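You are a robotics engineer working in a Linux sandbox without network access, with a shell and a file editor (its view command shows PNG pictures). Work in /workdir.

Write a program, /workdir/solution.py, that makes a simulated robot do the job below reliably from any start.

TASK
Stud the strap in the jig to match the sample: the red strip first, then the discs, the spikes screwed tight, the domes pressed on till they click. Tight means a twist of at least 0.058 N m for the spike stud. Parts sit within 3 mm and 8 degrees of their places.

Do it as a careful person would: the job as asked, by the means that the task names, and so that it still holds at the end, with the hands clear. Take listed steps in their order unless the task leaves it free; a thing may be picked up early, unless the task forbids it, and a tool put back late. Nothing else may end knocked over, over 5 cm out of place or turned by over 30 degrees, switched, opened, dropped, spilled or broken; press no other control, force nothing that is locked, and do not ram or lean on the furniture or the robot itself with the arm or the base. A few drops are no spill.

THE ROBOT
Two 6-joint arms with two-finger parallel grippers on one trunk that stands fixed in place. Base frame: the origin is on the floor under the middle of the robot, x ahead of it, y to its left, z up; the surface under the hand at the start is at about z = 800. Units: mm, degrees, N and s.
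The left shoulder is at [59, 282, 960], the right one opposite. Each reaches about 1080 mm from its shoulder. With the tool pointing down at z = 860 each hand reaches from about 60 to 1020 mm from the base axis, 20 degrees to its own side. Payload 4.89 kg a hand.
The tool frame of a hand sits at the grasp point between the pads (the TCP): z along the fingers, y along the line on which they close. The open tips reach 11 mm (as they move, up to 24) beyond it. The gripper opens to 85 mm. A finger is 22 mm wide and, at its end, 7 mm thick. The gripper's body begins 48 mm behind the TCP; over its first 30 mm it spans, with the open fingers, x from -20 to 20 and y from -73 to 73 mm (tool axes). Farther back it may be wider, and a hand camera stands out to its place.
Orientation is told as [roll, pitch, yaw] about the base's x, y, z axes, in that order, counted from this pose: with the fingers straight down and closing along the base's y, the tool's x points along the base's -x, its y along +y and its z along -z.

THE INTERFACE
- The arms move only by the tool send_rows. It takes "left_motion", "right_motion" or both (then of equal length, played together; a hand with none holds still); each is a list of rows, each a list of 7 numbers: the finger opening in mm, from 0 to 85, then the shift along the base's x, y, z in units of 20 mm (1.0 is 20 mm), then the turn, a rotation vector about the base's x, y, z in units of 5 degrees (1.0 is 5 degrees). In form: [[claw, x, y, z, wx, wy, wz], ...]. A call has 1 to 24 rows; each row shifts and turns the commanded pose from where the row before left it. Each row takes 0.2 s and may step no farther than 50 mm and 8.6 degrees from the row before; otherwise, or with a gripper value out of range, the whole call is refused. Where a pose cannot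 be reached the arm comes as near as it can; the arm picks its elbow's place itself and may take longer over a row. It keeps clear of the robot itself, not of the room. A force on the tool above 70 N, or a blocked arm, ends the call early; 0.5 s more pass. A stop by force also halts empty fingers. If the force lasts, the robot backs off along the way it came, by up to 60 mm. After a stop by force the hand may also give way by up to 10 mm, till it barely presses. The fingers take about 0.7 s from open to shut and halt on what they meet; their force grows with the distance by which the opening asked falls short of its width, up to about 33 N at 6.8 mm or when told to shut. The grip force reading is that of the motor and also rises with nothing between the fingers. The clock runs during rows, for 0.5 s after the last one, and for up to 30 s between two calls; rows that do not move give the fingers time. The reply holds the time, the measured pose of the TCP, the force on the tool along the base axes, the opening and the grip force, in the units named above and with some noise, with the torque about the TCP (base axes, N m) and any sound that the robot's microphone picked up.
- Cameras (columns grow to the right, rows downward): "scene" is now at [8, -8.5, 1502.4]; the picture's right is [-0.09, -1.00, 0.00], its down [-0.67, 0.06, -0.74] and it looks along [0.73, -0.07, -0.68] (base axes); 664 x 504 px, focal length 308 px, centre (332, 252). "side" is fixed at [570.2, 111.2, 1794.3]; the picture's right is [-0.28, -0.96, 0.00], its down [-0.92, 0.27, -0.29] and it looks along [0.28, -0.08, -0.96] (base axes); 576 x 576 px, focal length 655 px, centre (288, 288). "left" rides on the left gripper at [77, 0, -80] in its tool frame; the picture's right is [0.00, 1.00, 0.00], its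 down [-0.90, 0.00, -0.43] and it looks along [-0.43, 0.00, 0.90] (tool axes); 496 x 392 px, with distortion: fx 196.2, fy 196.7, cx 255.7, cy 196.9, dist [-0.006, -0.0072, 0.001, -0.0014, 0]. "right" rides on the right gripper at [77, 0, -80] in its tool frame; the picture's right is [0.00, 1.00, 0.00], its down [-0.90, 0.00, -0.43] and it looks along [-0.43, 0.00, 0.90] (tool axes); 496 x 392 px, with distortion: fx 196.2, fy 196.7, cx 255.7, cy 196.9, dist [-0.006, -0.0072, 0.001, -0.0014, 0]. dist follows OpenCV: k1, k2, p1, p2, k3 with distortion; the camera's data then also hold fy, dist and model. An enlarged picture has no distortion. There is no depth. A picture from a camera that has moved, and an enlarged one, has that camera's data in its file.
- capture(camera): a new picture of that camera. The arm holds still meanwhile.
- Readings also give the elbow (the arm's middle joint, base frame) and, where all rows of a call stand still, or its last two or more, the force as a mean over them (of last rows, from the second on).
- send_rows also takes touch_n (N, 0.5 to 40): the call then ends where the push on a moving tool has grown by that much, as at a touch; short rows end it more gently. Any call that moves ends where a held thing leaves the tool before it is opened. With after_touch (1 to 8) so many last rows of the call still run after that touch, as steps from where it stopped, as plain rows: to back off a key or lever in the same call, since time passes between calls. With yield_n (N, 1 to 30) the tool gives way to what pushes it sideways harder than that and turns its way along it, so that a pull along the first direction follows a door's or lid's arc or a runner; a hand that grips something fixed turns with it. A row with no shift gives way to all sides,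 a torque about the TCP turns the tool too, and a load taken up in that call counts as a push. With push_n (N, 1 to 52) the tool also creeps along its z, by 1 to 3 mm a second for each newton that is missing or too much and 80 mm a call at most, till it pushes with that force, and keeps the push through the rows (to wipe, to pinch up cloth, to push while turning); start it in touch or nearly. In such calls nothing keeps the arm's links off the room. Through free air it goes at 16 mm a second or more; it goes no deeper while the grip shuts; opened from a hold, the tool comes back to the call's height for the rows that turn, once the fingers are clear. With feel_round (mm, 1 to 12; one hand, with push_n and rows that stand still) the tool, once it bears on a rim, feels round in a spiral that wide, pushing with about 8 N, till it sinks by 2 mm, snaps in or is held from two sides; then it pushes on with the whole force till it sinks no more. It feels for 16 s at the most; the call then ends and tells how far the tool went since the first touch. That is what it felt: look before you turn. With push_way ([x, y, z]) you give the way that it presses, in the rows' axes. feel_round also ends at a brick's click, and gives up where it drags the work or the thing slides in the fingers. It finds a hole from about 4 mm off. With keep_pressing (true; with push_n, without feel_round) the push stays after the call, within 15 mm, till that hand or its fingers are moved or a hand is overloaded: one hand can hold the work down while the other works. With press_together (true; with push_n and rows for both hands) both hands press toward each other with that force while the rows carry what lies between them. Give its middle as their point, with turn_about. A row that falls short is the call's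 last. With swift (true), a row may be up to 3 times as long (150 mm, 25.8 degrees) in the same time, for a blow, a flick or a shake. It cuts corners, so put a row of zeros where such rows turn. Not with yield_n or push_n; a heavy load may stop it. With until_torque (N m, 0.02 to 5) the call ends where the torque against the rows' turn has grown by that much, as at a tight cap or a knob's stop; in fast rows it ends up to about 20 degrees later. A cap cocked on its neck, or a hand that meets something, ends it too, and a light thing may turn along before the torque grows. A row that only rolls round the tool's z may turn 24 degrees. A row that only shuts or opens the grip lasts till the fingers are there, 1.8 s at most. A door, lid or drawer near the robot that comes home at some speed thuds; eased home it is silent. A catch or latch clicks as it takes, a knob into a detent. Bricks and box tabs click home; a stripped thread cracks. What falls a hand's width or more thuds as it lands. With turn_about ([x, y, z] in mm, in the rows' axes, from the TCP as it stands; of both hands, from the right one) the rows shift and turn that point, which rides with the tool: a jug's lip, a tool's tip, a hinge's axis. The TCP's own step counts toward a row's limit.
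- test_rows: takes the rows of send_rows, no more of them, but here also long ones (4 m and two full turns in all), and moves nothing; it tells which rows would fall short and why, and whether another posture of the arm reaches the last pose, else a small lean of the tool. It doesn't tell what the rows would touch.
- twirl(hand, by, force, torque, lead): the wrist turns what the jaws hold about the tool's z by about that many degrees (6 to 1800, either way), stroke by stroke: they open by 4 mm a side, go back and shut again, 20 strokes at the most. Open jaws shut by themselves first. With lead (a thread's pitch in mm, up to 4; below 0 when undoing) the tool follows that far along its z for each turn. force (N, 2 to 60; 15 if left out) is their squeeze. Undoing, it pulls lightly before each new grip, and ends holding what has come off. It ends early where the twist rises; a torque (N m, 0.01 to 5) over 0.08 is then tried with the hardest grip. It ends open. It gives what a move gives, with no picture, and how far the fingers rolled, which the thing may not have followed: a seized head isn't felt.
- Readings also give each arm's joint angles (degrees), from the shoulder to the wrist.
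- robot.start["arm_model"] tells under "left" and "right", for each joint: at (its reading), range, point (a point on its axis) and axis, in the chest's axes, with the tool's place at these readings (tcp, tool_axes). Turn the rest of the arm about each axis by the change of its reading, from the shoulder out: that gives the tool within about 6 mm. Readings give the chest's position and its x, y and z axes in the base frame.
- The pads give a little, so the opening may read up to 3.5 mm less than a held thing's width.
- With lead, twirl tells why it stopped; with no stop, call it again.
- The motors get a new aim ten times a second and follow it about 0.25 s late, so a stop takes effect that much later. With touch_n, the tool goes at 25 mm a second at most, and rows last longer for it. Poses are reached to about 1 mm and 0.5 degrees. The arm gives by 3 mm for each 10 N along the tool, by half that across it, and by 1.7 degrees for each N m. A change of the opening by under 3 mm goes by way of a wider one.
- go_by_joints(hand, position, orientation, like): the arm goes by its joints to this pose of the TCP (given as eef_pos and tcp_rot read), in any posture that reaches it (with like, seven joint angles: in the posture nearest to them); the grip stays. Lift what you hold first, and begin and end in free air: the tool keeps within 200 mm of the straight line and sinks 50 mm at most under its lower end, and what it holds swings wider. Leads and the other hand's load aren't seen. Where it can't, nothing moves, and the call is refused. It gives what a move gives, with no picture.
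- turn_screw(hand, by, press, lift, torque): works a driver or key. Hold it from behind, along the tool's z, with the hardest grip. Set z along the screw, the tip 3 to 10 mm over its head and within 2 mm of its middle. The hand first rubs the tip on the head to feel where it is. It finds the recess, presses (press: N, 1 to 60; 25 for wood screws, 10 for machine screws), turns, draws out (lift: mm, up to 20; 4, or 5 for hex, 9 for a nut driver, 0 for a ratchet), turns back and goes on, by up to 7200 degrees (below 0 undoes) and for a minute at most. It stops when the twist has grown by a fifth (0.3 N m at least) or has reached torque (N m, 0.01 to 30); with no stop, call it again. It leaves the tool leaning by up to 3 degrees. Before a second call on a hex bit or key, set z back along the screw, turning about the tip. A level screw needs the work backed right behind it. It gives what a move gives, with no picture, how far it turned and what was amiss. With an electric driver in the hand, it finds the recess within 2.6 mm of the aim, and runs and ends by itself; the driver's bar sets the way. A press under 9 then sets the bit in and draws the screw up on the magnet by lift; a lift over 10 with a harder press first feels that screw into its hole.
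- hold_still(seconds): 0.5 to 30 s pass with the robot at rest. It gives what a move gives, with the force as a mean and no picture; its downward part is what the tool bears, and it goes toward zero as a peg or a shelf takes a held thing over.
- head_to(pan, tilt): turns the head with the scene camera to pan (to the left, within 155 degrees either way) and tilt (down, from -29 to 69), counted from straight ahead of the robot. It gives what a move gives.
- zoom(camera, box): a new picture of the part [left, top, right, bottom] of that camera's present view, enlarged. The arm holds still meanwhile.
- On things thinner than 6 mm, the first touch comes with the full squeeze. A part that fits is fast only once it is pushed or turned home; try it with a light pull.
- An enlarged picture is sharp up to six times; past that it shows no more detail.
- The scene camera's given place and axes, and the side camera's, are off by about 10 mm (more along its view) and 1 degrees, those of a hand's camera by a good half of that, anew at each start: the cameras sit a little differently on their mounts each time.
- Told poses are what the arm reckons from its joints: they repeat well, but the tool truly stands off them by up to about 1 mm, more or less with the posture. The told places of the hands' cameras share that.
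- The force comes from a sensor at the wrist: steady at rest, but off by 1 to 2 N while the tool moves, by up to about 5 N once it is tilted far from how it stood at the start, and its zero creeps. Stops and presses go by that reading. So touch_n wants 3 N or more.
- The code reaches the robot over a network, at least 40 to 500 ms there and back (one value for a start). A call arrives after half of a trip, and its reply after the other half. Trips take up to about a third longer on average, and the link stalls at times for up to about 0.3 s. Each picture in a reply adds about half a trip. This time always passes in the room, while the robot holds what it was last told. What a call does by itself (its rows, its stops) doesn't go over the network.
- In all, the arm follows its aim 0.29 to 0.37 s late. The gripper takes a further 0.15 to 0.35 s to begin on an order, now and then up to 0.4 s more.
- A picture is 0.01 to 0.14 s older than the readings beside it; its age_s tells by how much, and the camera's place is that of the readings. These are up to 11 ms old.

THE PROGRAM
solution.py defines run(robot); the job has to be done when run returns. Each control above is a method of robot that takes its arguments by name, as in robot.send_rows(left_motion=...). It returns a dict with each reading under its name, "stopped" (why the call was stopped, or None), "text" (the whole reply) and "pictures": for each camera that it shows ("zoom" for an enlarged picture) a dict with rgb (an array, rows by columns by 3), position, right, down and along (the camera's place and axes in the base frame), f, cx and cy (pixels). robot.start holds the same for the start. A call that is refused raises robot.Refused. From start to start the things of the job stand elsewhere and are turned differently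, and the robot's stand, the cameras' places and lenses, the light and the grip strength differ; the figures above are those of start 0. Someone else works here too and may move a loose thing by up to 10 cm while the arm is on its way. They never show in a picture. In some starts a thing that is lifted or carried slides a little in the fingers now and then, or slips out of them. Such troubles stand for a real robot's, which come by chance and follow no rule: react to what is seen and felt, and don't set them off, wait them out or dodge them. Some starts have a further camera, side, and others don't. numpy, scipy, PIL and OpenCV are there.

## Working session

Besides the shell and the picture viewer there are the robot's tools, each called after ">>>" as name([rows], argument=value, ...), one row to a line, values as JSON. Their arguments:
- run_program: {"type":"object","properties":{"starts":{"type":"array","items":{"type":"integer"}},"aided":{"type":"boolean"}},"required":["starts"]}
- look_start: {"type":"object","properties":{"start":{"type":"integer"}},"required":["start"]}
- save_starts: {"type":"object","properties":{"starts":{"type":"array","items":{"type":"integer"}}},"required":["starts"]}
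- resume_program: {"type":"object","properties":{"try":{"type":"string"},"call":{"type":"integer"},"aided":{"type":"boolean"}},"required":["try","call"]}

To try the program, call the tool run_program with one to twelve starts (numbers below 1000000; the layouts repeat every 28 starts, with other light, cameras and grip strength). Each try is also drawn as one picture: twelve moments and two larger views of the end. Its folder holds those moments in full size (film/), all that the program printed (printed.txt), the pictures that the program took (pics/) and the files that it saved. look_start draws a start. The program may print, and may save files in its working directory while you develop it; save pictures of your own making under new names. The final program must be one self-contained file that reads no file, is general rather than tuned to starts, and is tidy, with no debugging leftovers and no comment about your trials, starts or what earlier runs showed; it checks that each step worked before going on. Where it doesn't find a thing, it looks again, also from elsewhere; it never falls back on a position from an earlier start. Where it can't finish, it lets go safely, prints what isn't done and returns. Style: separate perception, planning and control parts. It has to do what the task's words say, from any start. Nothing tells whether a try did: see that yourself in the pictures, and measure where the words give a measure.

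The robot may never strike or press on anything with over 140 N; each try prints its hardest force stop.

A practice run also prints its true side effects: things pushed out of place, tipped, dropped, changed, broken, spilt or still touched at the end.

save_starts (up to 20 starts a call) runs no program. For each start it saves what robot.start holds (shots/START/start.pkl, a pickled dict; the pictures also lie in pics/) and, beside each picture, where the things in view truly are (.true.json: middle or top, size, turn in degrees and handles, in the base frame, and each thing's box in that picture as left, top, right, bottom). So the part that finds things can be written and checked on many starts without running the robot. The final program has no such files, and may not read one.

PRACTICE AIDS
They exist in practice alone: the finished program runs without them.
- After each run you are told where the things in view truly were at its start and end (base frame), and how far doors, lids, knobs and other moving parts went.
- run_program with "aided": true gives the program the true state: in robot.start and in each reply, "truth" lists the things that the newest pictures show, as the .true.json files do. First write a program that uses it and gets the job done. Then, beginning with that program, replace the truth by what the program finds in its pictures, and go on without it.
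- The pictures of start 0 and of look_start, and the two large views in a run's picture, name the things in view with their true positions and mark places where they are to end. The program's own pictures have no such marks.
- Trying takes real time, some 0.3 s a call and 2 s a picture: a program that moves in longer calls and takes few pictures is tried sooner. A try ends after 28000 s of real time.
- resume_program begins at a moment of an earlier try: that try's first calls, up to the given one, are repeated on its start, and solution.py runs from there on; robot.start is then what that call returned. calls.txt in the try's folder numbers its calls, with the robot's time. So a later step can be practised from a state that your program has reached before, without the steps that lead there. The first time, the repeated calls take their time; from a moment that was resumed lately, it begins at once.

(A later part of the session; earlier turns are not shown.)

```bash
cd /workdir; ls; wc -l src/*; cat src/a_head.py src/b_shapes.py
```

```text
__pycache__
all_truth.txt
ba0.py
data
dev.py
kin0.py
lib0.py
lib1.py
lib2.py
mont.py
pics
prep.py
runs
shots
solution.py
src
start0
t1.py
t10.py
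t2.py
t3.py
t4.py
t5.py
t6.py
t7.py
t8.py
t9.py
v
  104 src/a_head.py
  138 src/b_shapes.py
  222 src/c_percep.py
  394 src/d_plan.py
  126 src/e_control.py
  984 total
"""Stud the strap in the jig to match the sample.

Perception finds the parts by fitting their outlines to pictures of the hand
cameras, planning picks arm poses within reach, and control moves the hands.
The job at the end of the file ties the three together and checks each step.
Units are mm, degrees and N, in the robot's base frame unless said otherwise.
"""
import itertools
from dataclasses import dataclass, field
from functools import cached_property, lru_cache

import cv2
import numpy as np
from scipy.optimize import least_squares
from scipy.spatial.transform import Rotation

X_AXIS, Y_AXIS, UP = np.eye(3)


class Setback(Exception):
    """A step did not work out; the message says how."""


# ---------------------------------------------------------------- geometry

def unit(vector):
    return np.asarray(vector, float) / np.linalg.norm(vector)


def flat(vector):
    """The horizontal part of a vector."""
    return np.array([vector[0], vector[1], 0.0])


def gap(a, b):
    """Horizontal distance between two points."""
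    return float(np.hypot(a[0] - b[0], a[1] - b[1]))


def turn(axis, degrees):
    return Rotation.from_rotvec(unit(axis) * degrees, degrees=True).as_matrix()


def turn_by(rotation_vector):
    return Rotation.from_rotvec(rotation_vector, degrees=True).as_matrix()


def turn_between(start, end):
    """Rotation vector that takes one orientation to another."""
    return Rotation.from_matrix(end @ start.T).as_rotvec(degrees=True)


def bearing(vector):
    return float(np.degrees(np.arctan2(vector[1], vector[0])))


def direction(heading, tilt=90.0):
    """Unit vector that is tilted from the vertical toward a heading."""
    h, t = np.radians([heading, tilt])
    return np.array([np.sin(t) * np.cos(h), np.sin(t) * np.sin(h), np.cos(t)])


def angle_between(a, b):
    return float(np.degrees(np.arccos(np.clip(unit(a) @ unit(b), -1, 1))))


def upright(heading=0.0, tilt=0.0):
    """Axes whose z is direction(heading, tilt)."""
    return turn(UP, heading) @ turn(Y_AXIS, tilt)


@dataclass(frozen=True, eq=False)
class Pose:
    """An origin and three axes (the columns)."""
    origin: np.ndarray
    axes: np.ndarray = field(default_factory=lambda: np.eye(3))

    @property
    def z(self):
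        return self.axes[:, 2]

    @property
    def tilt(self):
        return angle_between(self.z, UP)

    def to_world(self, points):
        return np.asarray(points, float) @ self.axes.T + self.origin

    def to_local(self, points):
        return (np.asarray(points, float) - self.origin) @ self.axes

    def inverse(self):
        return Pose(-self.origin @ self.axes, self.axes.T)

    def shifted(self, offset):
        return Pose(self.origin + offset, self.axes)

    def turned(self, rotation, pivot):
        return Pose(pivot + rotation @ (self.origin - pivot), rotation @ self.axes)

    def __matmul__(self, other):
        return Pose(self.to_world(other.origin), self.axes @ other.axes)


# ---------------------------------------------------------------- the things
# The board's frame lies on its face under the middle post: x along the strap, z up.

PITCH = 34.0
POST_OFFSETS = [PITCH * k for k in range(-3, 4)]
BOARD_HALF = np.array([305.0, 118.0])
BOARD_THICKNESS = 8.7
STRAP_TOP = 4.0
REST_HEIGHT = 8.0       # of the rests that hold the strip and the discs ready
STRIP_REST = np.array([0.0, 80.0, REST_HEIGHT])
DISC_RESTS = [np.array([x, y, REST_HEIGHT]) for x in (200.0, 260.0) for y in (40.0, -35.0)]
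SAMPLE = np.array([0.0, -90.0, 1.2])
THREAD_ENTRY = 1.0      # a spike sinks this far over its post before the thread takes
THREAD_PITCH = 0.7
TIGHT_TWIST = 0.058     # N m


def ring(radius, height, count=40):
    angles = np.arange(count) * 2 * np.pi / count
    return np.column_stack([radius * np.cos(angles), radius * np.sin(angles), np.full(count, height)])


def box(xs, ys, zs):
    return np.array(list(itertools.product(xs, ys, zs)), float)


def block(x, y, length, width, height):
    return box((x - length / 2, x + length / 2), (y - width / 2, y + width / 2), (-BOARD_THICKNESS, height))


def lathed(profile):
    return np.vstack([ring(radius, height) for radius, height in profile])


@dataclass(frozen=True, eq=False)
class Shape:
    """A convex body that stands on its origin."""
    name: str
    hull: np.ndarray
    rims: tuple = ()    # round edges on flat faces: centre, radius, +1 on top or -1 underneath
    wall: float = 0.0   # height of the straight sides, by which it is gripped

    @cached_property
    def height(self):
        return float(self.hull[:, 2].max())

    @cached_property
    def width(self):
        return float(np.ptp(self.hull[:, 1]))

    def middle(self, pose):
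        return pose.origin + pose.z * self.height / 2

    def lowest(self, pose):
        return float(pose.to_world(self.hull)[:, 2].min())

    def resting(self, point, axes):
        """The pose with these axes whose middle is over a point of the ground."""
        pose = Pose(point - axes[:, 2] * self.height / 2, axes)
        return pose.shifted(UP * (point[2] - self.lowest(pose)))


def post_shape(name, height):
    return Shape(name, lathed([(2.0, 0.0), (2.0, height - 1.8), (1.05, height)]), ((UP * height, 1.05, 1),))


BORE = ((np.zeros(3), 2.25, -1),)
DOME_CAP = [(7.1 * np.cos(a), 7.9 + 5.8 * np.sin(a)) for a in np.linspace(0, 1.5, 7)]
SPIKE = Shape("spike", lathed([(6.1, 0.0), (6.1, 10.0), (1.5, 24.4), (0.7, 26.0)]), BORE, 10.0)
DOME = Shape("dome", lathed([(7.1, 0.0)] + DOME_CAP), BORE, 8.0)
DISC = Shape("disc", lathed([(11.7, 0.0), (11.7, 3.0), (10.2, 4.0)]), ((UP * 4.0, 2.75, 1),), 3.0)
STRIP = Shape("strip", box((-120, 120), (-15, 15), (0, 3)),
              tuple((np.array([x, 0.0, 3.0]), 2.75, 1) for x in POST_OFFSETS), 3.0)
STUDS = (SPIKE, DOME)
POST_FOR = {SPIKE: post_shape("threaded post", 12.0), DOME: post_shape("snap post", 9.0)}

# The ways in which a loose part can rest: its tilts, and how many headings to try for each.
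REST_POSES = {SPIKE: ((0, 1), (8, 8), (90, 28), (107, 28)), DOME: ((0, 1), (90, 16), (180, 1)), DISC: ((0, 1),)}

# What is fixed on the board: jig, clamps, rests and the sample's card, strap and strip.
FIXTURES = ([block(0, 0, *(2 * BOARD_HALF), 0.0), block(0, 0, 312, 56, STRAP_TOP)]
            + [block(x, 0, 26, 24, 10.0) for x in (-144, 144)]
            + [block(x, 0, 15, 56, 6.0) for x in (-149, 149)]
            + [block(x, STRIP_REST[1], 7, 25, REST_HEIGHT) for x in (-85, 85)]
            + [ring(radius, height) + rest for rest in DISC_RESTS for radius, height in ((7.0, 0.0), (2.0, 4.0))]
            + [block(0, -80, 300, 66, SAMPLE[2]), block(*SAMPLE[:2], 280, 42, 5.2), block(*SAMPLE[:2], 240, 30, 8.2)])


@dataclass(eq=False)
class Part:
    """A thing where it was last seen, and how clearly it was seen there."""
    shape: Shape
    pose: Pose
    score: float = 1.0
    colour: str = ""

    @property
    def middle(self):
        return self.shape.middle(self.pose)

    @property
    def hull(self):
        return self.pose.to_world(self.shape.hull)


# ---------------------------------------------------------------- the hand's shape

TOOL_DOWN = np.diag([-1.0, 1.0, -1.0])
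PAD_HALF_WIDTH = 11.0
WIDE_OPEN = 85.0


def tool_axes(heading, lean=0.0):
    """The camera looks along the heading; a positive lean points the fingers that way too."""
    return upright(heading, -lean) @ TOOL_DOWN


def fingertip(opening):
    """How far the fingertips reach beyond the TCP."""
    return float(np.sqrt(57.0 ** 2 - (opening / 2 - 5.5) ** 2) - 32.7)


def finger_boxes(opening):
    """Ranges of x, y and z in the tool frame: pad, finger and linkage on either side."""
    half, tip = opening / 2, fingertip(opening)
    one_side = [((-11, 11), (half, half + 7.5), (tip - 38, tip)),
                ((-11, 11), (half + 7.5, half + 15), (tip - 38, tip - 14)),
                ((-20, 20), (half + 3, half + 33), (-78, tip - 36))]
    return one_side + [(xs, (-ys[1], -ys[0]), zs) for xs, ys, zs in one_side]


BODY_BOXES = [((-20, 20), (-50, 50), (-78, -48)),        # palm
              ((-38, 38), (-38, 38), (-200, -78)),       # motor and flange
              ((-58, -36), (-20, 20), (-130, -82)),      # box on its back
              ((62, 100), (-16, 16), (-112, -74)),       # camera
              ((-50, 50), (-50, 50), (-300, -200))]      # wrist
```

```bash
cd /workdir; cat src/c_percep.py
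```

```text
# ---------------------------------------------------------------- perception

class Picture:
    """A picture without distortion, and where its camera was."""

    def __init__(self, data, mount_error=Pose(np.zeros(3))):
        self.rgb = np.ascontiguousarray(data["rgb"][..., :3])
        self.focal = float(data["f"])
        self.centre = np.array([data["cx"], data["cy"]]) - 0.5
        axes = Rotation.from_matrix(np.column_stack([data["right"], data["down"], data["along"]]))
        self.told = Pose(np.array(data["position"], float), axes.as_matrix())
        self.camera = self.told @ mount_error
        self._edge_fields = {}

    def project(self, points):
        local = self.camera.to_local(points)
        return local[..., :2] / np.maximum(local[..., 2:], 1.0) * self.focal + self.centre

    def rays(self, pixels):
        slopes = (pixels - self.centre) / self.focal
        rays = np.concatenate([slopes, np.ones_like(slopes[..., :1])], -1) @ self.camera.axes.T
        return rays / np.linalg.norm(rays, axis=-1, keepdims=True)

    def on_level(self, pixels, z):
        """Where the rays of pixels meet a horizontal plane."""
        rays = self.rays(np.asarray(pixels, float))
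        return self.camera.origin + rays * (z - self.camera.origin[2]) / np.minimum(rays[..., 2:], -1e-3)

    def scale(self, point):
        """Pixels for each mm at a point."""
        return self.focal / max(self.camera.to_local(point)[2], 1.0)

    def contains(self, pixels, margin=0):
        size = np.array(self.rgb.shape[1::-1])
        return np.all((pixels >= margin) & (pixels <= size - 1 - margin), axis=-1)

    def sample(self, pixels, image=None):
        pixels = np.asarray(pixels, np.float32)
        return cv2.remap(self.smooth if image is None else image, pixels[..., 0], pixels[..., 1],
                         cv2.INTER_LINEAR, borderMode=cv2.BORDER_REPLICATE)

    @cached_property
    def smooth(self):
        return cv2.GaussianBlur(self.rgb.astype(np.float32), (0, 0), 0.8)

    def edge_field(self, spread=0.0):
        """Crisp edges as complex numbers: twice their normal's angle, nearly whatever their contrast."""
        spread = round(spread * 2) / 2
        if spread not in self._edge_fields:
            if spread:
                sharp = self.edge_field()
                blurred = cv2.GaussianBlur(np.dstack([sharp.real, sharp.imag]), (0, 0), spread)
                edges = (blurred[..., 0] + 1j * blurred[..., 1]) * np.hypot(1.0, spread / 1.5)
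            else:
                gradient = cv2.Scharr(self.smooth, -1, 1, 0) / 32 + 1j * cv2.Scharr(self.smooth, -1, 0, 1) / 32
                energy = (np.abs(gradient) ** 2).sum(-1)
                edges = (gradient ** 2).sum(-1) / (energy + 2 * cv2.GaussianBlur(energy, (0, 0), 3.5) + 0.3)
            self._edge_fields[spread] = edges.astype(np.complex64)
        return self._edge_fields[spread]


def resample_loop(points, pixels, step):
    """Evenly spaced points of a closed curve, with their normals in the picture."""
    points, pixels = np.vstack([points, points[:1]]), np.vstack([pixels, pixels[:1]])
    sides = np.diff(pixels, axis=0)
    lengths = np.hypot(*sides.T) + 1e-9
    ends = np.cumsum(lengths)
    count = max(int(ends[-1] / step), 6)
    along = (np.arange(count) + 0.5) * ends[-1] / count
    side = np.searchsorted(ends, along)
    back = ((ends[side] - along) / lengths[side])[:, None]
    return points[side + 1] * (1 - back) + points[side] * back, sides[side, ::-1] * [1, -1] / lengths[side, None]


def outline(shape, pose, picture, step):
    """Points on the edges that a shape shows in a picture (about step mm apart), and their normals."""
    step *= picture.scale(pose.origin)
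    hull = pose.to_world(shape.hull)
    pixels = picture.project(hull)
    order = cv2.convexHull(pixels.astype(np.float32), returnPoints=False)[:, 0]
    loops = [resample_loop(hull[order], pixels[order], step)]
    sight = unit(pose.to_local(picture.camera.origin))
    for centre, radius, side in shape.rims:
        if side * sight[2] > 0.3:
            rim = pose.to_world(centre + ring(radius, 0.0, 24))
            loops.append(resample_loop(rim, picture.project(rim), step / 2))
    return tuple(np.vstack(part) for part in zip(*loops))


def edge_weights(normals):
    """What an edge field is multiplied with to tell how well it agrees with these normals."""
    return ((normals[:, 0] - 1j * normals[:, 1]) ** 2).astype(np.complex64)


def agreement(shape, pose, pictures, visible=None):
    """For each picture, how much of the outline lies on edges: about 0 by chance, 0.5 at best."""
    scores = []
    for picture in pictures:
        points, normals = outline(shape, pose, picture, 0.7)
        pixels = picture.project(points)
        keep = picture.contains(pixels, 2) & (visible(points, picture) if visible else True)
        if keep.sum() < 0.25 * len(keep):
            scores.append(0.0)
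            continue
        columns, rows = np.rint(pixels[keep]).astype(int).T
        scores.append(float((picture.edge_field(0.5)[rows, columns] * edge_weights(normals[keep])).real.mean()))
    return np.array(scores)


def agreement_map(shape, pose, pictures, shifts, spread, visible=None):
    """The mean agreement for many small shifts of one pose, tolerant by spread mm."""
    total = np.zeros(len(shifts))
    middle = shape.middle(pose)
    for picture in pictures:
        points, normals = outline(shape, pose, picture, 2.2 * spread)
        if visible:
            keep = visible(points, picture)
            points, normals = points[keep], normals[keep]
        edges = picture.edge_field(spread * picture.scale(middle))
        offsets = np.rint(picture.project(points) - picture.project(middle)).astype(np.int32)
        centres = np.rint(picture.project(middle + shifts)).astype(np.int32)
        columns, rows = (centres[:, None, k] + offsets[:, k] for k in (0, 1))
        inside = (columns >= 0) & (columns < edges.shape[1]) & (rows >= 0) & (rows < edges.shape[0])
        values = edges.take(rows * edges.shape[1] + columns, mode="clip") * inside
        total += (values @ edge_weights(normals)).real / max(len(points), 1)
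    return total / len(pictures)


def nearest_edges(picture, pixels, normals, reach):
    """How far along each normal the nearest clear edge lies (pixels), and how clear it is."""
    steps = np.arange(-np.ceil(reach) - 1.5, np.ceil(reach) + 1.6, 0.5)
    line = pixels[:, None] + steps[None, :, None] * normals[:, None]
    tangents = (normals[:, ::-1] * [1, -1])[:, None]
    profile = sum(picture.sample(line + k * tangents) for k in (-1.2, 0.0, 1.2)) / 3
    slope = np.linalg.norm(profile[:, 2:] - profile[:, :-2], axis=-1)
    before, here, after, offsets = slope[:, :-2], slope[:, 1:-1], slope[:, 2:], steps[2:-2]
    merit = np.sqrt(here) * ((here >= before) & (here > after)) * np.exp(-(offsets / reach) ** 2)
    best = np.arange(len(pixels)), merit.argmax(1)
    fraction = (before[best] - after[best]) / np.minimum(2 * (before[best] + after[best] - 2 * here[best]), -1e-6)
    clarity = (merit[best] > 0) * here[best] / (here[best] + 3.0)
    return offsets[best[1]] + 0.5 * np.clip(fraction, -0.5, 0.5), clarity


def fit_outline(shape, pose, pictures, freedom, reaches=(1.2, 0.9, 0.7, 0.5, 0.4, 0.3), visible=None):
    """Move a pose until its outline lies on the pictures' edges.

    freedom tells how far it may well be off: three shifts (mm) and three turns (degrees).
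    """
    stiffness = np.diag(1.0 / np.maximum(freedom, 1e-3) ** 2)
    moved = np.zeros(6)
    for reach in reaches:
        pivot = shape.middle(pose)
        normal_matrix, pull = stiffness.copy(), -stiffness @ moved
        for picture in pictures:
            scale = picture.scale(pivot)
            points, normals = outline(shape, pose, picture, max(0.5, 1.5 / scale))
            pixels = picture.project(points)
            offsets, clarity = nearest_edges(picture, pixels, normals, max(reach * scale, 1.5))
            clarity = clarity * picture.contains(pixels, 4) * (visible(points, picture) if visible else 1.0)
            by_shift = np.column_stack([((picture.project(points + 0.1 * axis) - pixels) * normals).sum(1)
                                        for axis in np.eye(3)]) / (0.1 * scale)
            slopes = np.hstack([by_shift, np.radians(np.cross(points - pivot, by_shift))])
            offsets = offsets / scale
            weights = clarity / (1 + (offsets / (0.5 * reach)) ** 2) / 0.3 ** 2
            normal_matrix += slopes.T @ (slopes * weights[:, None])
            pull += slopes.T @ (weights * offsets)
        step = np.linalg.solve(normal_matrix, pull)
        moved += step
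        pose = pose.turned(turn_by(step[3:]), pivot).shifted(step[:3])
    return pose


def grid(half, step, heights=(0.0,)):
    """Shifts that cover a square."""
    line = np.arange(-half, half + 1e-6, step)
    return np.array(list(itertools.product(line, line, heights)))


def rest_axes(shape):
    return [upright(360.0 * k / count, tilt) for tilt, count in REST_POSES[shape] for k in range(count)]


def refine_stud(shape, pose, pictures):
    pose = fit_outline(shape, pose, pictures, (2, 2, 1, 8, 8, 15), (1.6, 1.3, 1.0, 0.8, 0.6, 0.5, 0.4, 0.3))
    return Part(shape, pose, float(agreement(shape, pose, pictures).mean()))


def apart(sightings, distance):
    """The best sightings, no two of them closer than the distance."""
    kept = []
    for sighting in sorted(sightings, key=lambda s: -s.score):
        if all(gap(sighting.middle, other.middle) > distance for other in kept):
            kept.append(sighting)
    return kept


def search_studs(pictures, centre, half, ground, shapes=(SPIKE, DOME), most=14):
    """Studs that rest in a square, likeliest first; ground gives the height under points."""
    tiles = int(np.ceil(half / 24))
    reach = half / tiles
    guesses = []
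    for offset in grid(half - reach, 2 * reach):
        places = centre + offset + grid(reach, 1.0)
        places[:, 2] = ground(places)
        anchor = np.append((centre + offset)[:2], places[:, 2].mean())
        for shape in shapes:
            for axes in rest_axes(shape):
                pose = shape.resting(anchor, axes)
                scores = agreement_map(shape, pose, pictures, places - anchor, 0.7)
                for _ in range(2):
                    best = scores.argmax()
                    guesses.append(Part(shape, pose.shifted(places[best] - anchor), scores[best]))
                    scores[np.linalg.norm(places - places[best], axis=1) < 10] = -1
    refined = []
    for spot in apart(guesses, 9)[:most]:
        for shape in shapes:
            rivals = [g for g in guesses if g.shape is shape and gap(g.middle, spot.middle) <= 9]
            rivals.sort(key=lambda g: -g.score)
            refined += [refine_stud(shape, rival.pose, pictures) for rival in rivals[:3]]
    return apart(refined, 10)
```

```bash
cd /workdir; cat src/d_plan.py
```

```text
# ---------------------------------------------------------------- planning

ROLL_LIMIT = 168.0      # of the last joint, a little inside its range
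REACH_MARGIN = 3.0
STEEPEST_LEAN = 60.0
STANDS_UP_FROM = 14.0   # a stud let go at this tilt rocks upright


class Arm:
    """Closed-form inverse kinematics of one arm, elbow and wrist up."""

    def __init__(self, start, side):
        model = start["arm_model"][side]
        points, axes = np.array(model["point"]), np.array(model["axis"])
        in_plane = points - np.outer(points @ axes[1], axes[1])
        self.side = side
        self.base = np.array(start["chest position"]) + points[0]
        self.sense = float(np.sign(axes[0][2]))
        self.upper_arm = np.linalg.norm(in_plane[3] - in_plane[1])
        self.forearm = np.linalg.norm(in_plane[4] - in_plane[3])
        self.side_step = (points[5] - points[0]) @ axes[1]
        self.wrist_link = np.linalg.norm(np.cross(points[6] - points[5], axes[6]))
        self.hand_length = abs((np.array(model["tcp"]) - points[5]) @ axes[6])

    def _wrist(self, tool):
        """The end of the forearm from the shoulder (out, up), and the direction of the link after it."""
        centre = tool.origin - self.hand_length * tool.z - self.base
        swing = np.arctan2(centre[1], centre[0]) - np.arcsin(self.side_step / max(np.hypot(*centre[:2]), 200.0))
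        out = np.array([np.cos(swing), np.sin(swing), 0.0])
        x, y, z = tool.z
        link = unit([-z * out[0], -z * out[1], x * out[0] + y * out[1]])
        end = centre - self.wrist_link * link
        return np.array([end @ out, end[2]]), link

    def slack(self, tool):
        """How much farther the arm could stretch."""
        return float(self.upper_arm + self.forearm - np.linalg.norm(self._wrist(tool)[0]))

    def roll(self, tool):
        """The last joint's angle, counted in the sense that tightens a screw."""
        link = self._wrist(tool)[1] @ tool.axes
        return float(np.degrees(np.arctan2(link[1], -link[0])))

    def with_roll(self, tool, roll):
        return Pose(tool.origin, tool.axes @ turn(UP, roll - self.roll(tool)))

    def wrist_height(self, tool):
        return float(self.base[2] + self._wrist(tool)[0][1])

    def reaches(self, tool):
        return self.slack(tool) >= REACH_MARGIN and abs(self.roll(tool)) <= ROLL_LIMIT

    def stretched(self, tool, most=45.0):
        """The pose leant outward about the fingertips as little as brings it within reach, or None."""
        axis, pivot = np.cross(flat(tool.origin - self.base), UP), tool.to_world([0, 0, 24])
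        for lean in np.arange(0.0, most + 0.1, 0.5):
            leant = tool.turned(turn(axis, lean), pivot)
            if self.slack(leant) >= REACH_MARGIN:
                return leant
        return None

    def outward(self, point):
        return bearing(point - self.base)


def box_surface(ranges, step):
    lines = [np.linspace(low, high, int(np.ceil((high - low) / step)) + 1) for low, high in ranges]
    points = box(*lines)
    return points[((points == points.min(0)) | (points == points.max(0))).any(1)]


@lru_cache(maxsize=None)
def hand_surface(opening):
    """Points all over the hand, in the tool frame."""
    fingers = [box_surface(ranges, 4.0 if ranges[0][1] < 15 else 8.0) for ranges in finger_boxes(opening)]
    return np.vstack(fingers + [box_surface(ranges, 10.0 if ranges[2][0] > -250 else 25.0) for ranges in BODY_BOXES])


class Terrain:
    """A map of how high things stand on and around the board."""
    HALF = np.array([640, 440])

    def __init__(self, board, parts=(), margin=0):
        self.board = board
        self.heights = np.full(2 * self.HALF[::-1], -BOARD_THICKNESS, np.float32)
        for hull in sorted(FIXTURES + [board.to_local(part.hull) for part in parts], key=lambda h: h[:, 2].max()):
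            corners = cv2.convexHull(np.rint(hull[:, :2] + self.HALF).astype(np.int32))
            cv2.fillConvexPoly(self.heights, corners, float(hull[:, 2].max()))
        if margin:
            self.heights = cv2.dilate(self.heights, cv2.getStructuringElement(cv2.MORPH_ELLIPSE, (2 * margin + 1,) * 2))

    def height(self, points):
        cells = np.rint(self.board.to_local(points)[..., :2] + self.HALF).astype(int).clip(0, 2 * self.HALF - 1)
        return self.board.origin[2] + self.heights[cells[..., 1], cells[..., 0]]

    def clearance(self, tool, opening, load=None):
        """How far the hand could sink. Beside the board its bulk keeps high, as anything may stand there."""
        local = hand_surface(round(opening))
        if load is not None:
            local = np.vstack([local, load])
        points = tool.to_world(local)
        heights = self.height(points)
        beside = heights < self.board.origin[2] - BOARD_THICKNESS + 0.1
        behind = np.maximum(-local[:, 2] - 10.0, 0.0)
        return float((points[:, 2] - heights - np.where(beside, 0.35 * behind, np.minimum(0.1 * behind, 4.0))).min())


def waypoints(arm, start, goal):
    """Poses from start to goal, one for each row, along which the last joint turns evenly."""
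    first, last = arm.roll(start), float(np.clip(arm.roll(goal), -ROLL_LIMIT, ROLL_LIMIT))
    swing = unit(np.cross(start.z, goal.z) + 1e-9 * X_AXIS) * angle_between(start.z, goal.z)
    count = max(int(np.ceil(np.linalg.norm(goal.origin - start.origin) / 42.0)), 1)
    while True:
        poses = [start]
        for share in np.arange(1, count + 1) / count:
            pose = Pose(start.origin + share * (goal.origin - start.origin), turn_by(share * swing) @ start.axes)
            poses.append(arm.with_roll(arm.stretched(pose) or pose, first + share * (last - first)))
        steps = list(zip(poses, poses[1:]))
        excess = max(max(np.linalg.norm(turn_between(a.axes, b.axes)) / 8.3, np.linalg.norm(b.origin - a.origin) / 48.0)
                     for a, b in steps)
        if excess <= 1.0 or count > 200:
            return poses[1:]
        count = max(int(count * excess), count + 1)


def route(arm, terrain, start, goal, opening, load=None, margin=6.0):
    """The corners of a way to the goal that passes over everything in between."""
    between = [start] + waypoints(arm, start, goal)
    halves = [Pose((a.origin + b.origin) / 2, a.axes) for a, b in zip(between, between[1:])]
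    level = max(pose.origin[2] + margin - terrain.clearance(pose, opening, load) for pose in between + halves)
    corners = [pose.shifted(UP * (level - pose.origin[2])) for pose in (start, goal) if level > pose.origin[2] + 1.0]
    return corners + [goal]


@dataclass(frozen=True, eq=False)
class Grip:
    """Where a part sits between the pads: its pose in the tool frame."""
    shape: Shape
    pose: Pose

    @classmethod
    def closing_on(cls, part, tool):
        """What becomes of a part when the pads centre and square it."""
        local = tool.inverse() @ part.pose
        axes = turn(Y_AXIS, np.degrees(np.arctan2(local.z[0], local.z[2])))
        waist = local.to_world(UP * part.shape.wall / 2) * [1, 0, 1]
        return cls(part.shape, Pose(waist - axes[:, 2] * part.shape.wall / 2, axes))

    @property
    def lean(self):
        """The tool's lean when the part is upright."""
        return float(np.degrees(np.arctan2(-self.pose.z[0], -self.pose.z[2])))

    @cached_property
    def surface(self):
        points = box_surface(((-120, 120), (-15, 15), (0, 3)), 4.0) if self.shape is STRIP else self.shape.hull
        return self.pose.to_world(points)

    @property
    def hold(self):
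        """How deep the line of contact lies inside the pads, on average and up to 3 mm."""
        line = self.pose.to_world(np.outer(np.linspace(0, self.shape.wall, 9), UP))
        inside = np.minimum(PAD_HALF_WIDTH - np.abs(line[:, 0]), fingertip(self.shape.width) - line[:, 2])
        return float(inside.clip(0, 3).mean())

    def tool_for(self, foot, heading, tilt=0.0):
        """The tool pose that puts the part's foot there, tilted toward the camera."""
        axes = tool_axes(heading, self.lean + tilt)
        return Pose(foot - axes @ self.pose.origin, axes)

    def fall(self, tilt):
        """How far the part is above the fingertips when it is tilted so."""
        tool = self.tool_for(np.zeros(3), 0.0, tilt)
        return self.shape.lowest(tool @ self.pose) - lowest_corner(tool, self.shape.width)


def lowest_corner(tool, opening):
    return float(tool.origin[2] + tool.z[2] * fingertip(opening) - PAD_HALF_WIDTH * abs(tool.axes[2, 0]))


def approach_opening(shape):
    return shape.width + 10.0


@dataclass(eq=False)
class Move:
    """One pick and one putting down, on a post or, for a new grip, on the board."""
    arm: Arm
    pick: Pose
    grip: Grip
    heading: float
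    tilt: float = 0.0
    spot: np.ndarray = None     # None when the part goes to its seat
    cost: float = 0.0


class Planner:
    """Finds the next move for a part among the things that stand around it."""

    def __init__(self, arms, board, part, others):
        self.arms, self.board, self.part = arms, board, part
        self.terrain = Terrain(board, others, margin=1)
        self.roomy = Terrain(board, others, margin=5)

    def next_move(self, seat):
        """Straight to the seat if that can be done, else to a spot from where it is easier."""
        if self.part.pose.tilt > 30:
            moves = self._standing_up() or self._laying_out()
        else:
            moves = self._to_seat(self.part, seat) or self._relaying(seat)
        if not moves:
            raise Setback(f"no hand can get at the {self.part.shape.name}")
        return min(moves, key=lambda move: move.cost)

    def _room(self, arm, tool, opening, load=None):
        """A cost for a tool pose, or None if it is out of reach or too close to something."""
        if not arm.reaches(tool) or arm.wrist_height(tool) < self.board.origin[2] + 125:
            return None
        if self.terrain.clearance(tool, opening, load) < -0.6:
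            return None
        crowded = self.roomy.clearance(tool, opening + 4, load) < -1.5
        return 3.0 * crowded + abs(arm.roll(tool)) / 100 + max(20.0 - arm.slack(tool), 0.0) / 20

    def _grasp(self, part, heading, lean, tilt, along=0.0):
        """The tool pose that holds a part best, if it is to be let go at that tilt."""
        shape, axes = part.shape, tool_axes(heading, lean)
        waist = part.pose.to_world([0.0, 0.0, shape.wall / 2])
        level = shape.lowest(part.pose) + {SPIKE: 1.5, DOME: 1.5, DISC: -2.0, STRIP: -2.0}[shape]
        if shape in STUDS and part.pose.tilt > 30:
            level -= 1.0
        elif shape not in STUDS:
            level -= min(abs(lean), 20.0) / 14
        tool = Pose(waist - axes[:, 2] * fingertip(shape.width), axes)
        tool = tool.shifted(UP * (level - lowest_corner(tool, shape.width)))
        tool = tool.shifted(UP * np.clip(0.4 - self.terrain.clearance(tool, approach_opening(shape)), 0.0, 4.0))

        def merit(candidate):
            grip = Grip.closing_on(part, candidate)
            return grip.hold - 0.2 * max(grip.fall(tilt) - 2.0, 0.0) - 0.03 * gap(candidate.origin, tool.origin)

        shifts = np.arange(-12.0, 12.1) if lean or part.pose.tilt > 30 else [0.0]
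        best = max((tool.shifted(direction(heading) * shift) for shift in shifts), key=merit)
        hold = Grip.closing_on(part, best).hold
        return best.shifted(direction(heading) * along), hold

    def _picks(self, arm, part, headings, lean, tilt=0.0, along=0.0):
        """The cheapest way to pick a part with one of these headings: cost, tool pose and grip."""
        options = []
        for heading in headings:
            rough = Pose(part.middle + direction(heading) * along + UP * 15, tool_axes(heading, lean))
            if arm.slack(rough) < -25 or abs(arm.roll(rough)) > ROLL_LIMIT + 5:
                continue
            tool, hold = self._grasp(part, heading, lean, tilt, along)
            cost = self._room(arm, tool, approach_opening(part.shape))
            grip = Grip.closing_on(part, tool)
            if cost is not None and hold > 0.8:
                askew = abs(grip.lean - lean) if part.pose.tilt < 30 else 0.0
                options.append((cost + 2 * (3.0 - hold) + 0.5 * askew + abs(along) / 20, tool, grip))
        return min(options, key=lambda option: option[0], default=None)

    def _upright_picks(self, arm, part):
        """Picks of an upright part, for ever more lean."""
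        if part.shape is STRIP:
            headings = bearing(part.pose.axes[:, 0]) + np.array([0.0, 180.0])
            choices = [([heading], lean, along) for lean in (0, 10, -10, 20, -20, -30, -40)
                       for along in (0, -25, 25, -50, 50) for heading in headings]
        else:
            ahead = arm.outward(part.middle)
            choices = [(ahead + np.arange(-165, 166, 15), 0, 0)]
            choices += [(ahead + np.arange(-75, 76, 15), lean, 0) for lean in (5, 10, 15, 20, 25)]
            choices += [(ahead + np.array([-140, -120, 120, 140]), lean, 0) for lean in (-30, -40)]
        for headings, lean, along in choices:
            pick = self._picks(arm, part, headings, lean, along=along)
            if pick:
                yield abs(lean) / 5 + pick[0], pick[1], pick[2], lean

    def _to_seat(self, part, seat):
        moves = []
        for arm in self.arms:
            for cost, tool, grip, lean in self._upright_picks(arm, part):
                if (part.shape is SPIKE and lean) or (moves and abs(lean) / 5 > min(m.cost for m in moves)):
                    break
                seating = self._seating(arm, grip, tool, seat)
                if seating:
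                    moves.append(Move(arm, tool, grip, seating[1], cost=cost + seating[0]))
        return moves

    def _seating(self, arm, grip, pick, seat):
        """The cheapest heading at which a held part can be put on its seat, with its cost."""
        if grip.shape is SPIKE:
            tool = grip.tool_for(seat.origin + UP * 5, 0.0, -grip.lean)
            leant = arm.stretched(tool, most=2.5)
            return leant and (angle_between(tool.z, leant.z) * 2, arm.outward(seat.origin))
        along = bearing(seat.axes[:, 0])
        if grip.shape is STRIP:
            headings = [h for h in (along, along + 180) if direction(h) @ pick.axes[:, 0] < 0]
        else:
            headings = along + np.arange(0, 360, 15)
        options = []
        for heading in headings:
            tool = grip.tool_for(seat.origin + UP * (max(grip.fall(0.0), 0.0) + 1.0), heading)
            cost = self._room(arm, tool, grip.shape.width + 5)
            if cost is not None and arm.stretched(tool.shifted(UP * 14), most=1.0):
                options.append((cost, heading))
        return min(options, default=None)

    def free_spots(self):
        """Open places on the board, the nearest first."""
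        places = self.board.to_world(box(np.arange(-275, 276, 25), np.arange(-90, 91, 30), [0.0]))
        around = np.vstack([ring(radius, 0.0, 32) for radius in (0, 8, 16, 24)])
        level = np.abs(self.roomy.height(places[:, None] + around) - self.board.origin[2]).max(1) < 0.5
        return sorted(places[level], key=lambda place: gap(place, self.part.middle))

    def setting_down(self, arm, grip, spot, headings, tilt=0.0):
        """The cheapest heading at which a held part can be put on a spot, with its cost."""
        options = []
        for heading in headings:
            cost = self._room(arm, tool_on_spot(grip, spot, heading, tilt), grip.shape.width + 8)
            if cost is not None:
                options.append((cost, heading))
        return min(options, default=None)

    def _relaying(self, seat):
        """Moves to a spot from where a hand can take the part straight to its seat."""
        shape, moves = self.part.shape, []
        picks = [(arm, *pick) for arm in self.arms for pick in itertools.islice(self._upright_picks(arm, self.part), 4)]
        spots = sorted(self.free_spots(), key=lambda spot: gap(spot, self.part.middle) + gap(spot, seat.origin))
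        takers = [arm for arm in self.arms
                  if shape is not SPIKE or arm.stretched(Pose(seat.origin + UP * 31, TOOL_DOWN), most=2.5)]
        for spot in spots:
            if not any(arm.slack(Pose(spot + UP * 26, TOOL_DOWN)) > 12 for arm in takers):
                continue
            for arm, cost, tool, grip, _ in picks:
                down = self.setting_down(arm, grip, spot, arm.outward(spot) + np.arange(-150, 151, 30))
                if down:
                    moves.append(Move(arm, tool, grip, down[1], 0.0, spot, cost + down[0]))
            if moves and self._to_seat(Part(shape, Pose(spot)), seat):
                return moves
            moves = []
        return moves

    def _tipping_pick(self, arm, part, tilt):
        """A pick from over the tip of a lying stud that lets it be brought to this tilt."""
        lean = max(part.pose.tilt - tilt - STEEPEST_LEAN, 0.0)
        headings = [bearing(-part.pose.z)] if part.pose.tilt < 165 else np.arange(0, 360, 15)
        return self._picks(arm, part, headings, lean, tilt) if lean <= 36 else None

    def _standing_up(self):
        moves = []
        for arm in self.arms:
            pick = self._tipping_pick(arm, self.part, STANDS_UP_FROM)
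            for spot in self.free_spots() if pick else ():
                down = self.setting_down(arm, pick[2], spot, np.arange(0, 360, 15), STANDS_UP_FROM)
                if down and arm.slack(Pose(spot + UP * 26, TOOL_DOWN)) > 12:
                    cost = pick[0] + down[0] + gap(spot, self.part.middle) / 100
                    moves.append(Move(arm, pick[1], pick[2], down[1], STANDS_UP_FROM, spot, cost))
                    if cost < pick[0] + 3.5 or len(moves) > 12:
                        break
        return moves

    def _laying_out(self):
        """Moves that put a stud on its side where, and pointing so that, it can be stood up."""
        part, moves = self.part, []
        for arm in self.arms:
            for pick, tilt in self._lying_picks(arm):
                for spot in self.free_spots():
                    headings = [heading for heading in arm.outward(spot) + np.arange(-150, 151, 30)
                                if self._tipping_pick(arm, Part(part.shape, part.shape.resting(spot, upright(heading, -tilt))),
                                                      STANDS_UP_FROM)]
                    down = self.setting_down(arm, pick[2], spot, headings, tilt)
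                    if down:
                        moves.append(Move(arm, pick[1], pick[2], down[1], tilt, spot, pick[0] + down[0]))
                        break
                break
        return moves

    def _lying_picks(self, arm):
        part = self.part
        if part.pose.tilt > 120:
            pick = self._tipping_pick(arm, part, 90.0)
            yield from [(pick, 90.0)] if pick else []
            return
        for lean in (0, 10, 20, 30):
            options = [(self._picks(arm, part, [bearing(-side * part.pose.z)], sign * lean, side * 88.0), side * 88.0)
                       for side in (1, -1) for sign in ((1, -1) if lean else (1,))]
            yield from sorted((option for option in options if option[0]), key=lambda option: option[0][0])


def tool_on_spot(grip, spot, heading, tilt):
    """The tool pose at which a held part, or the fingertips under it, meet the ground at a spot."""
    tool = grip.tool_for(grip.shape.resting(spot, upright(heading, -tilt)).origin, heading, tilt)
    return tool.shifted(UP * max(grip.fall(tilt), 0.0))
```

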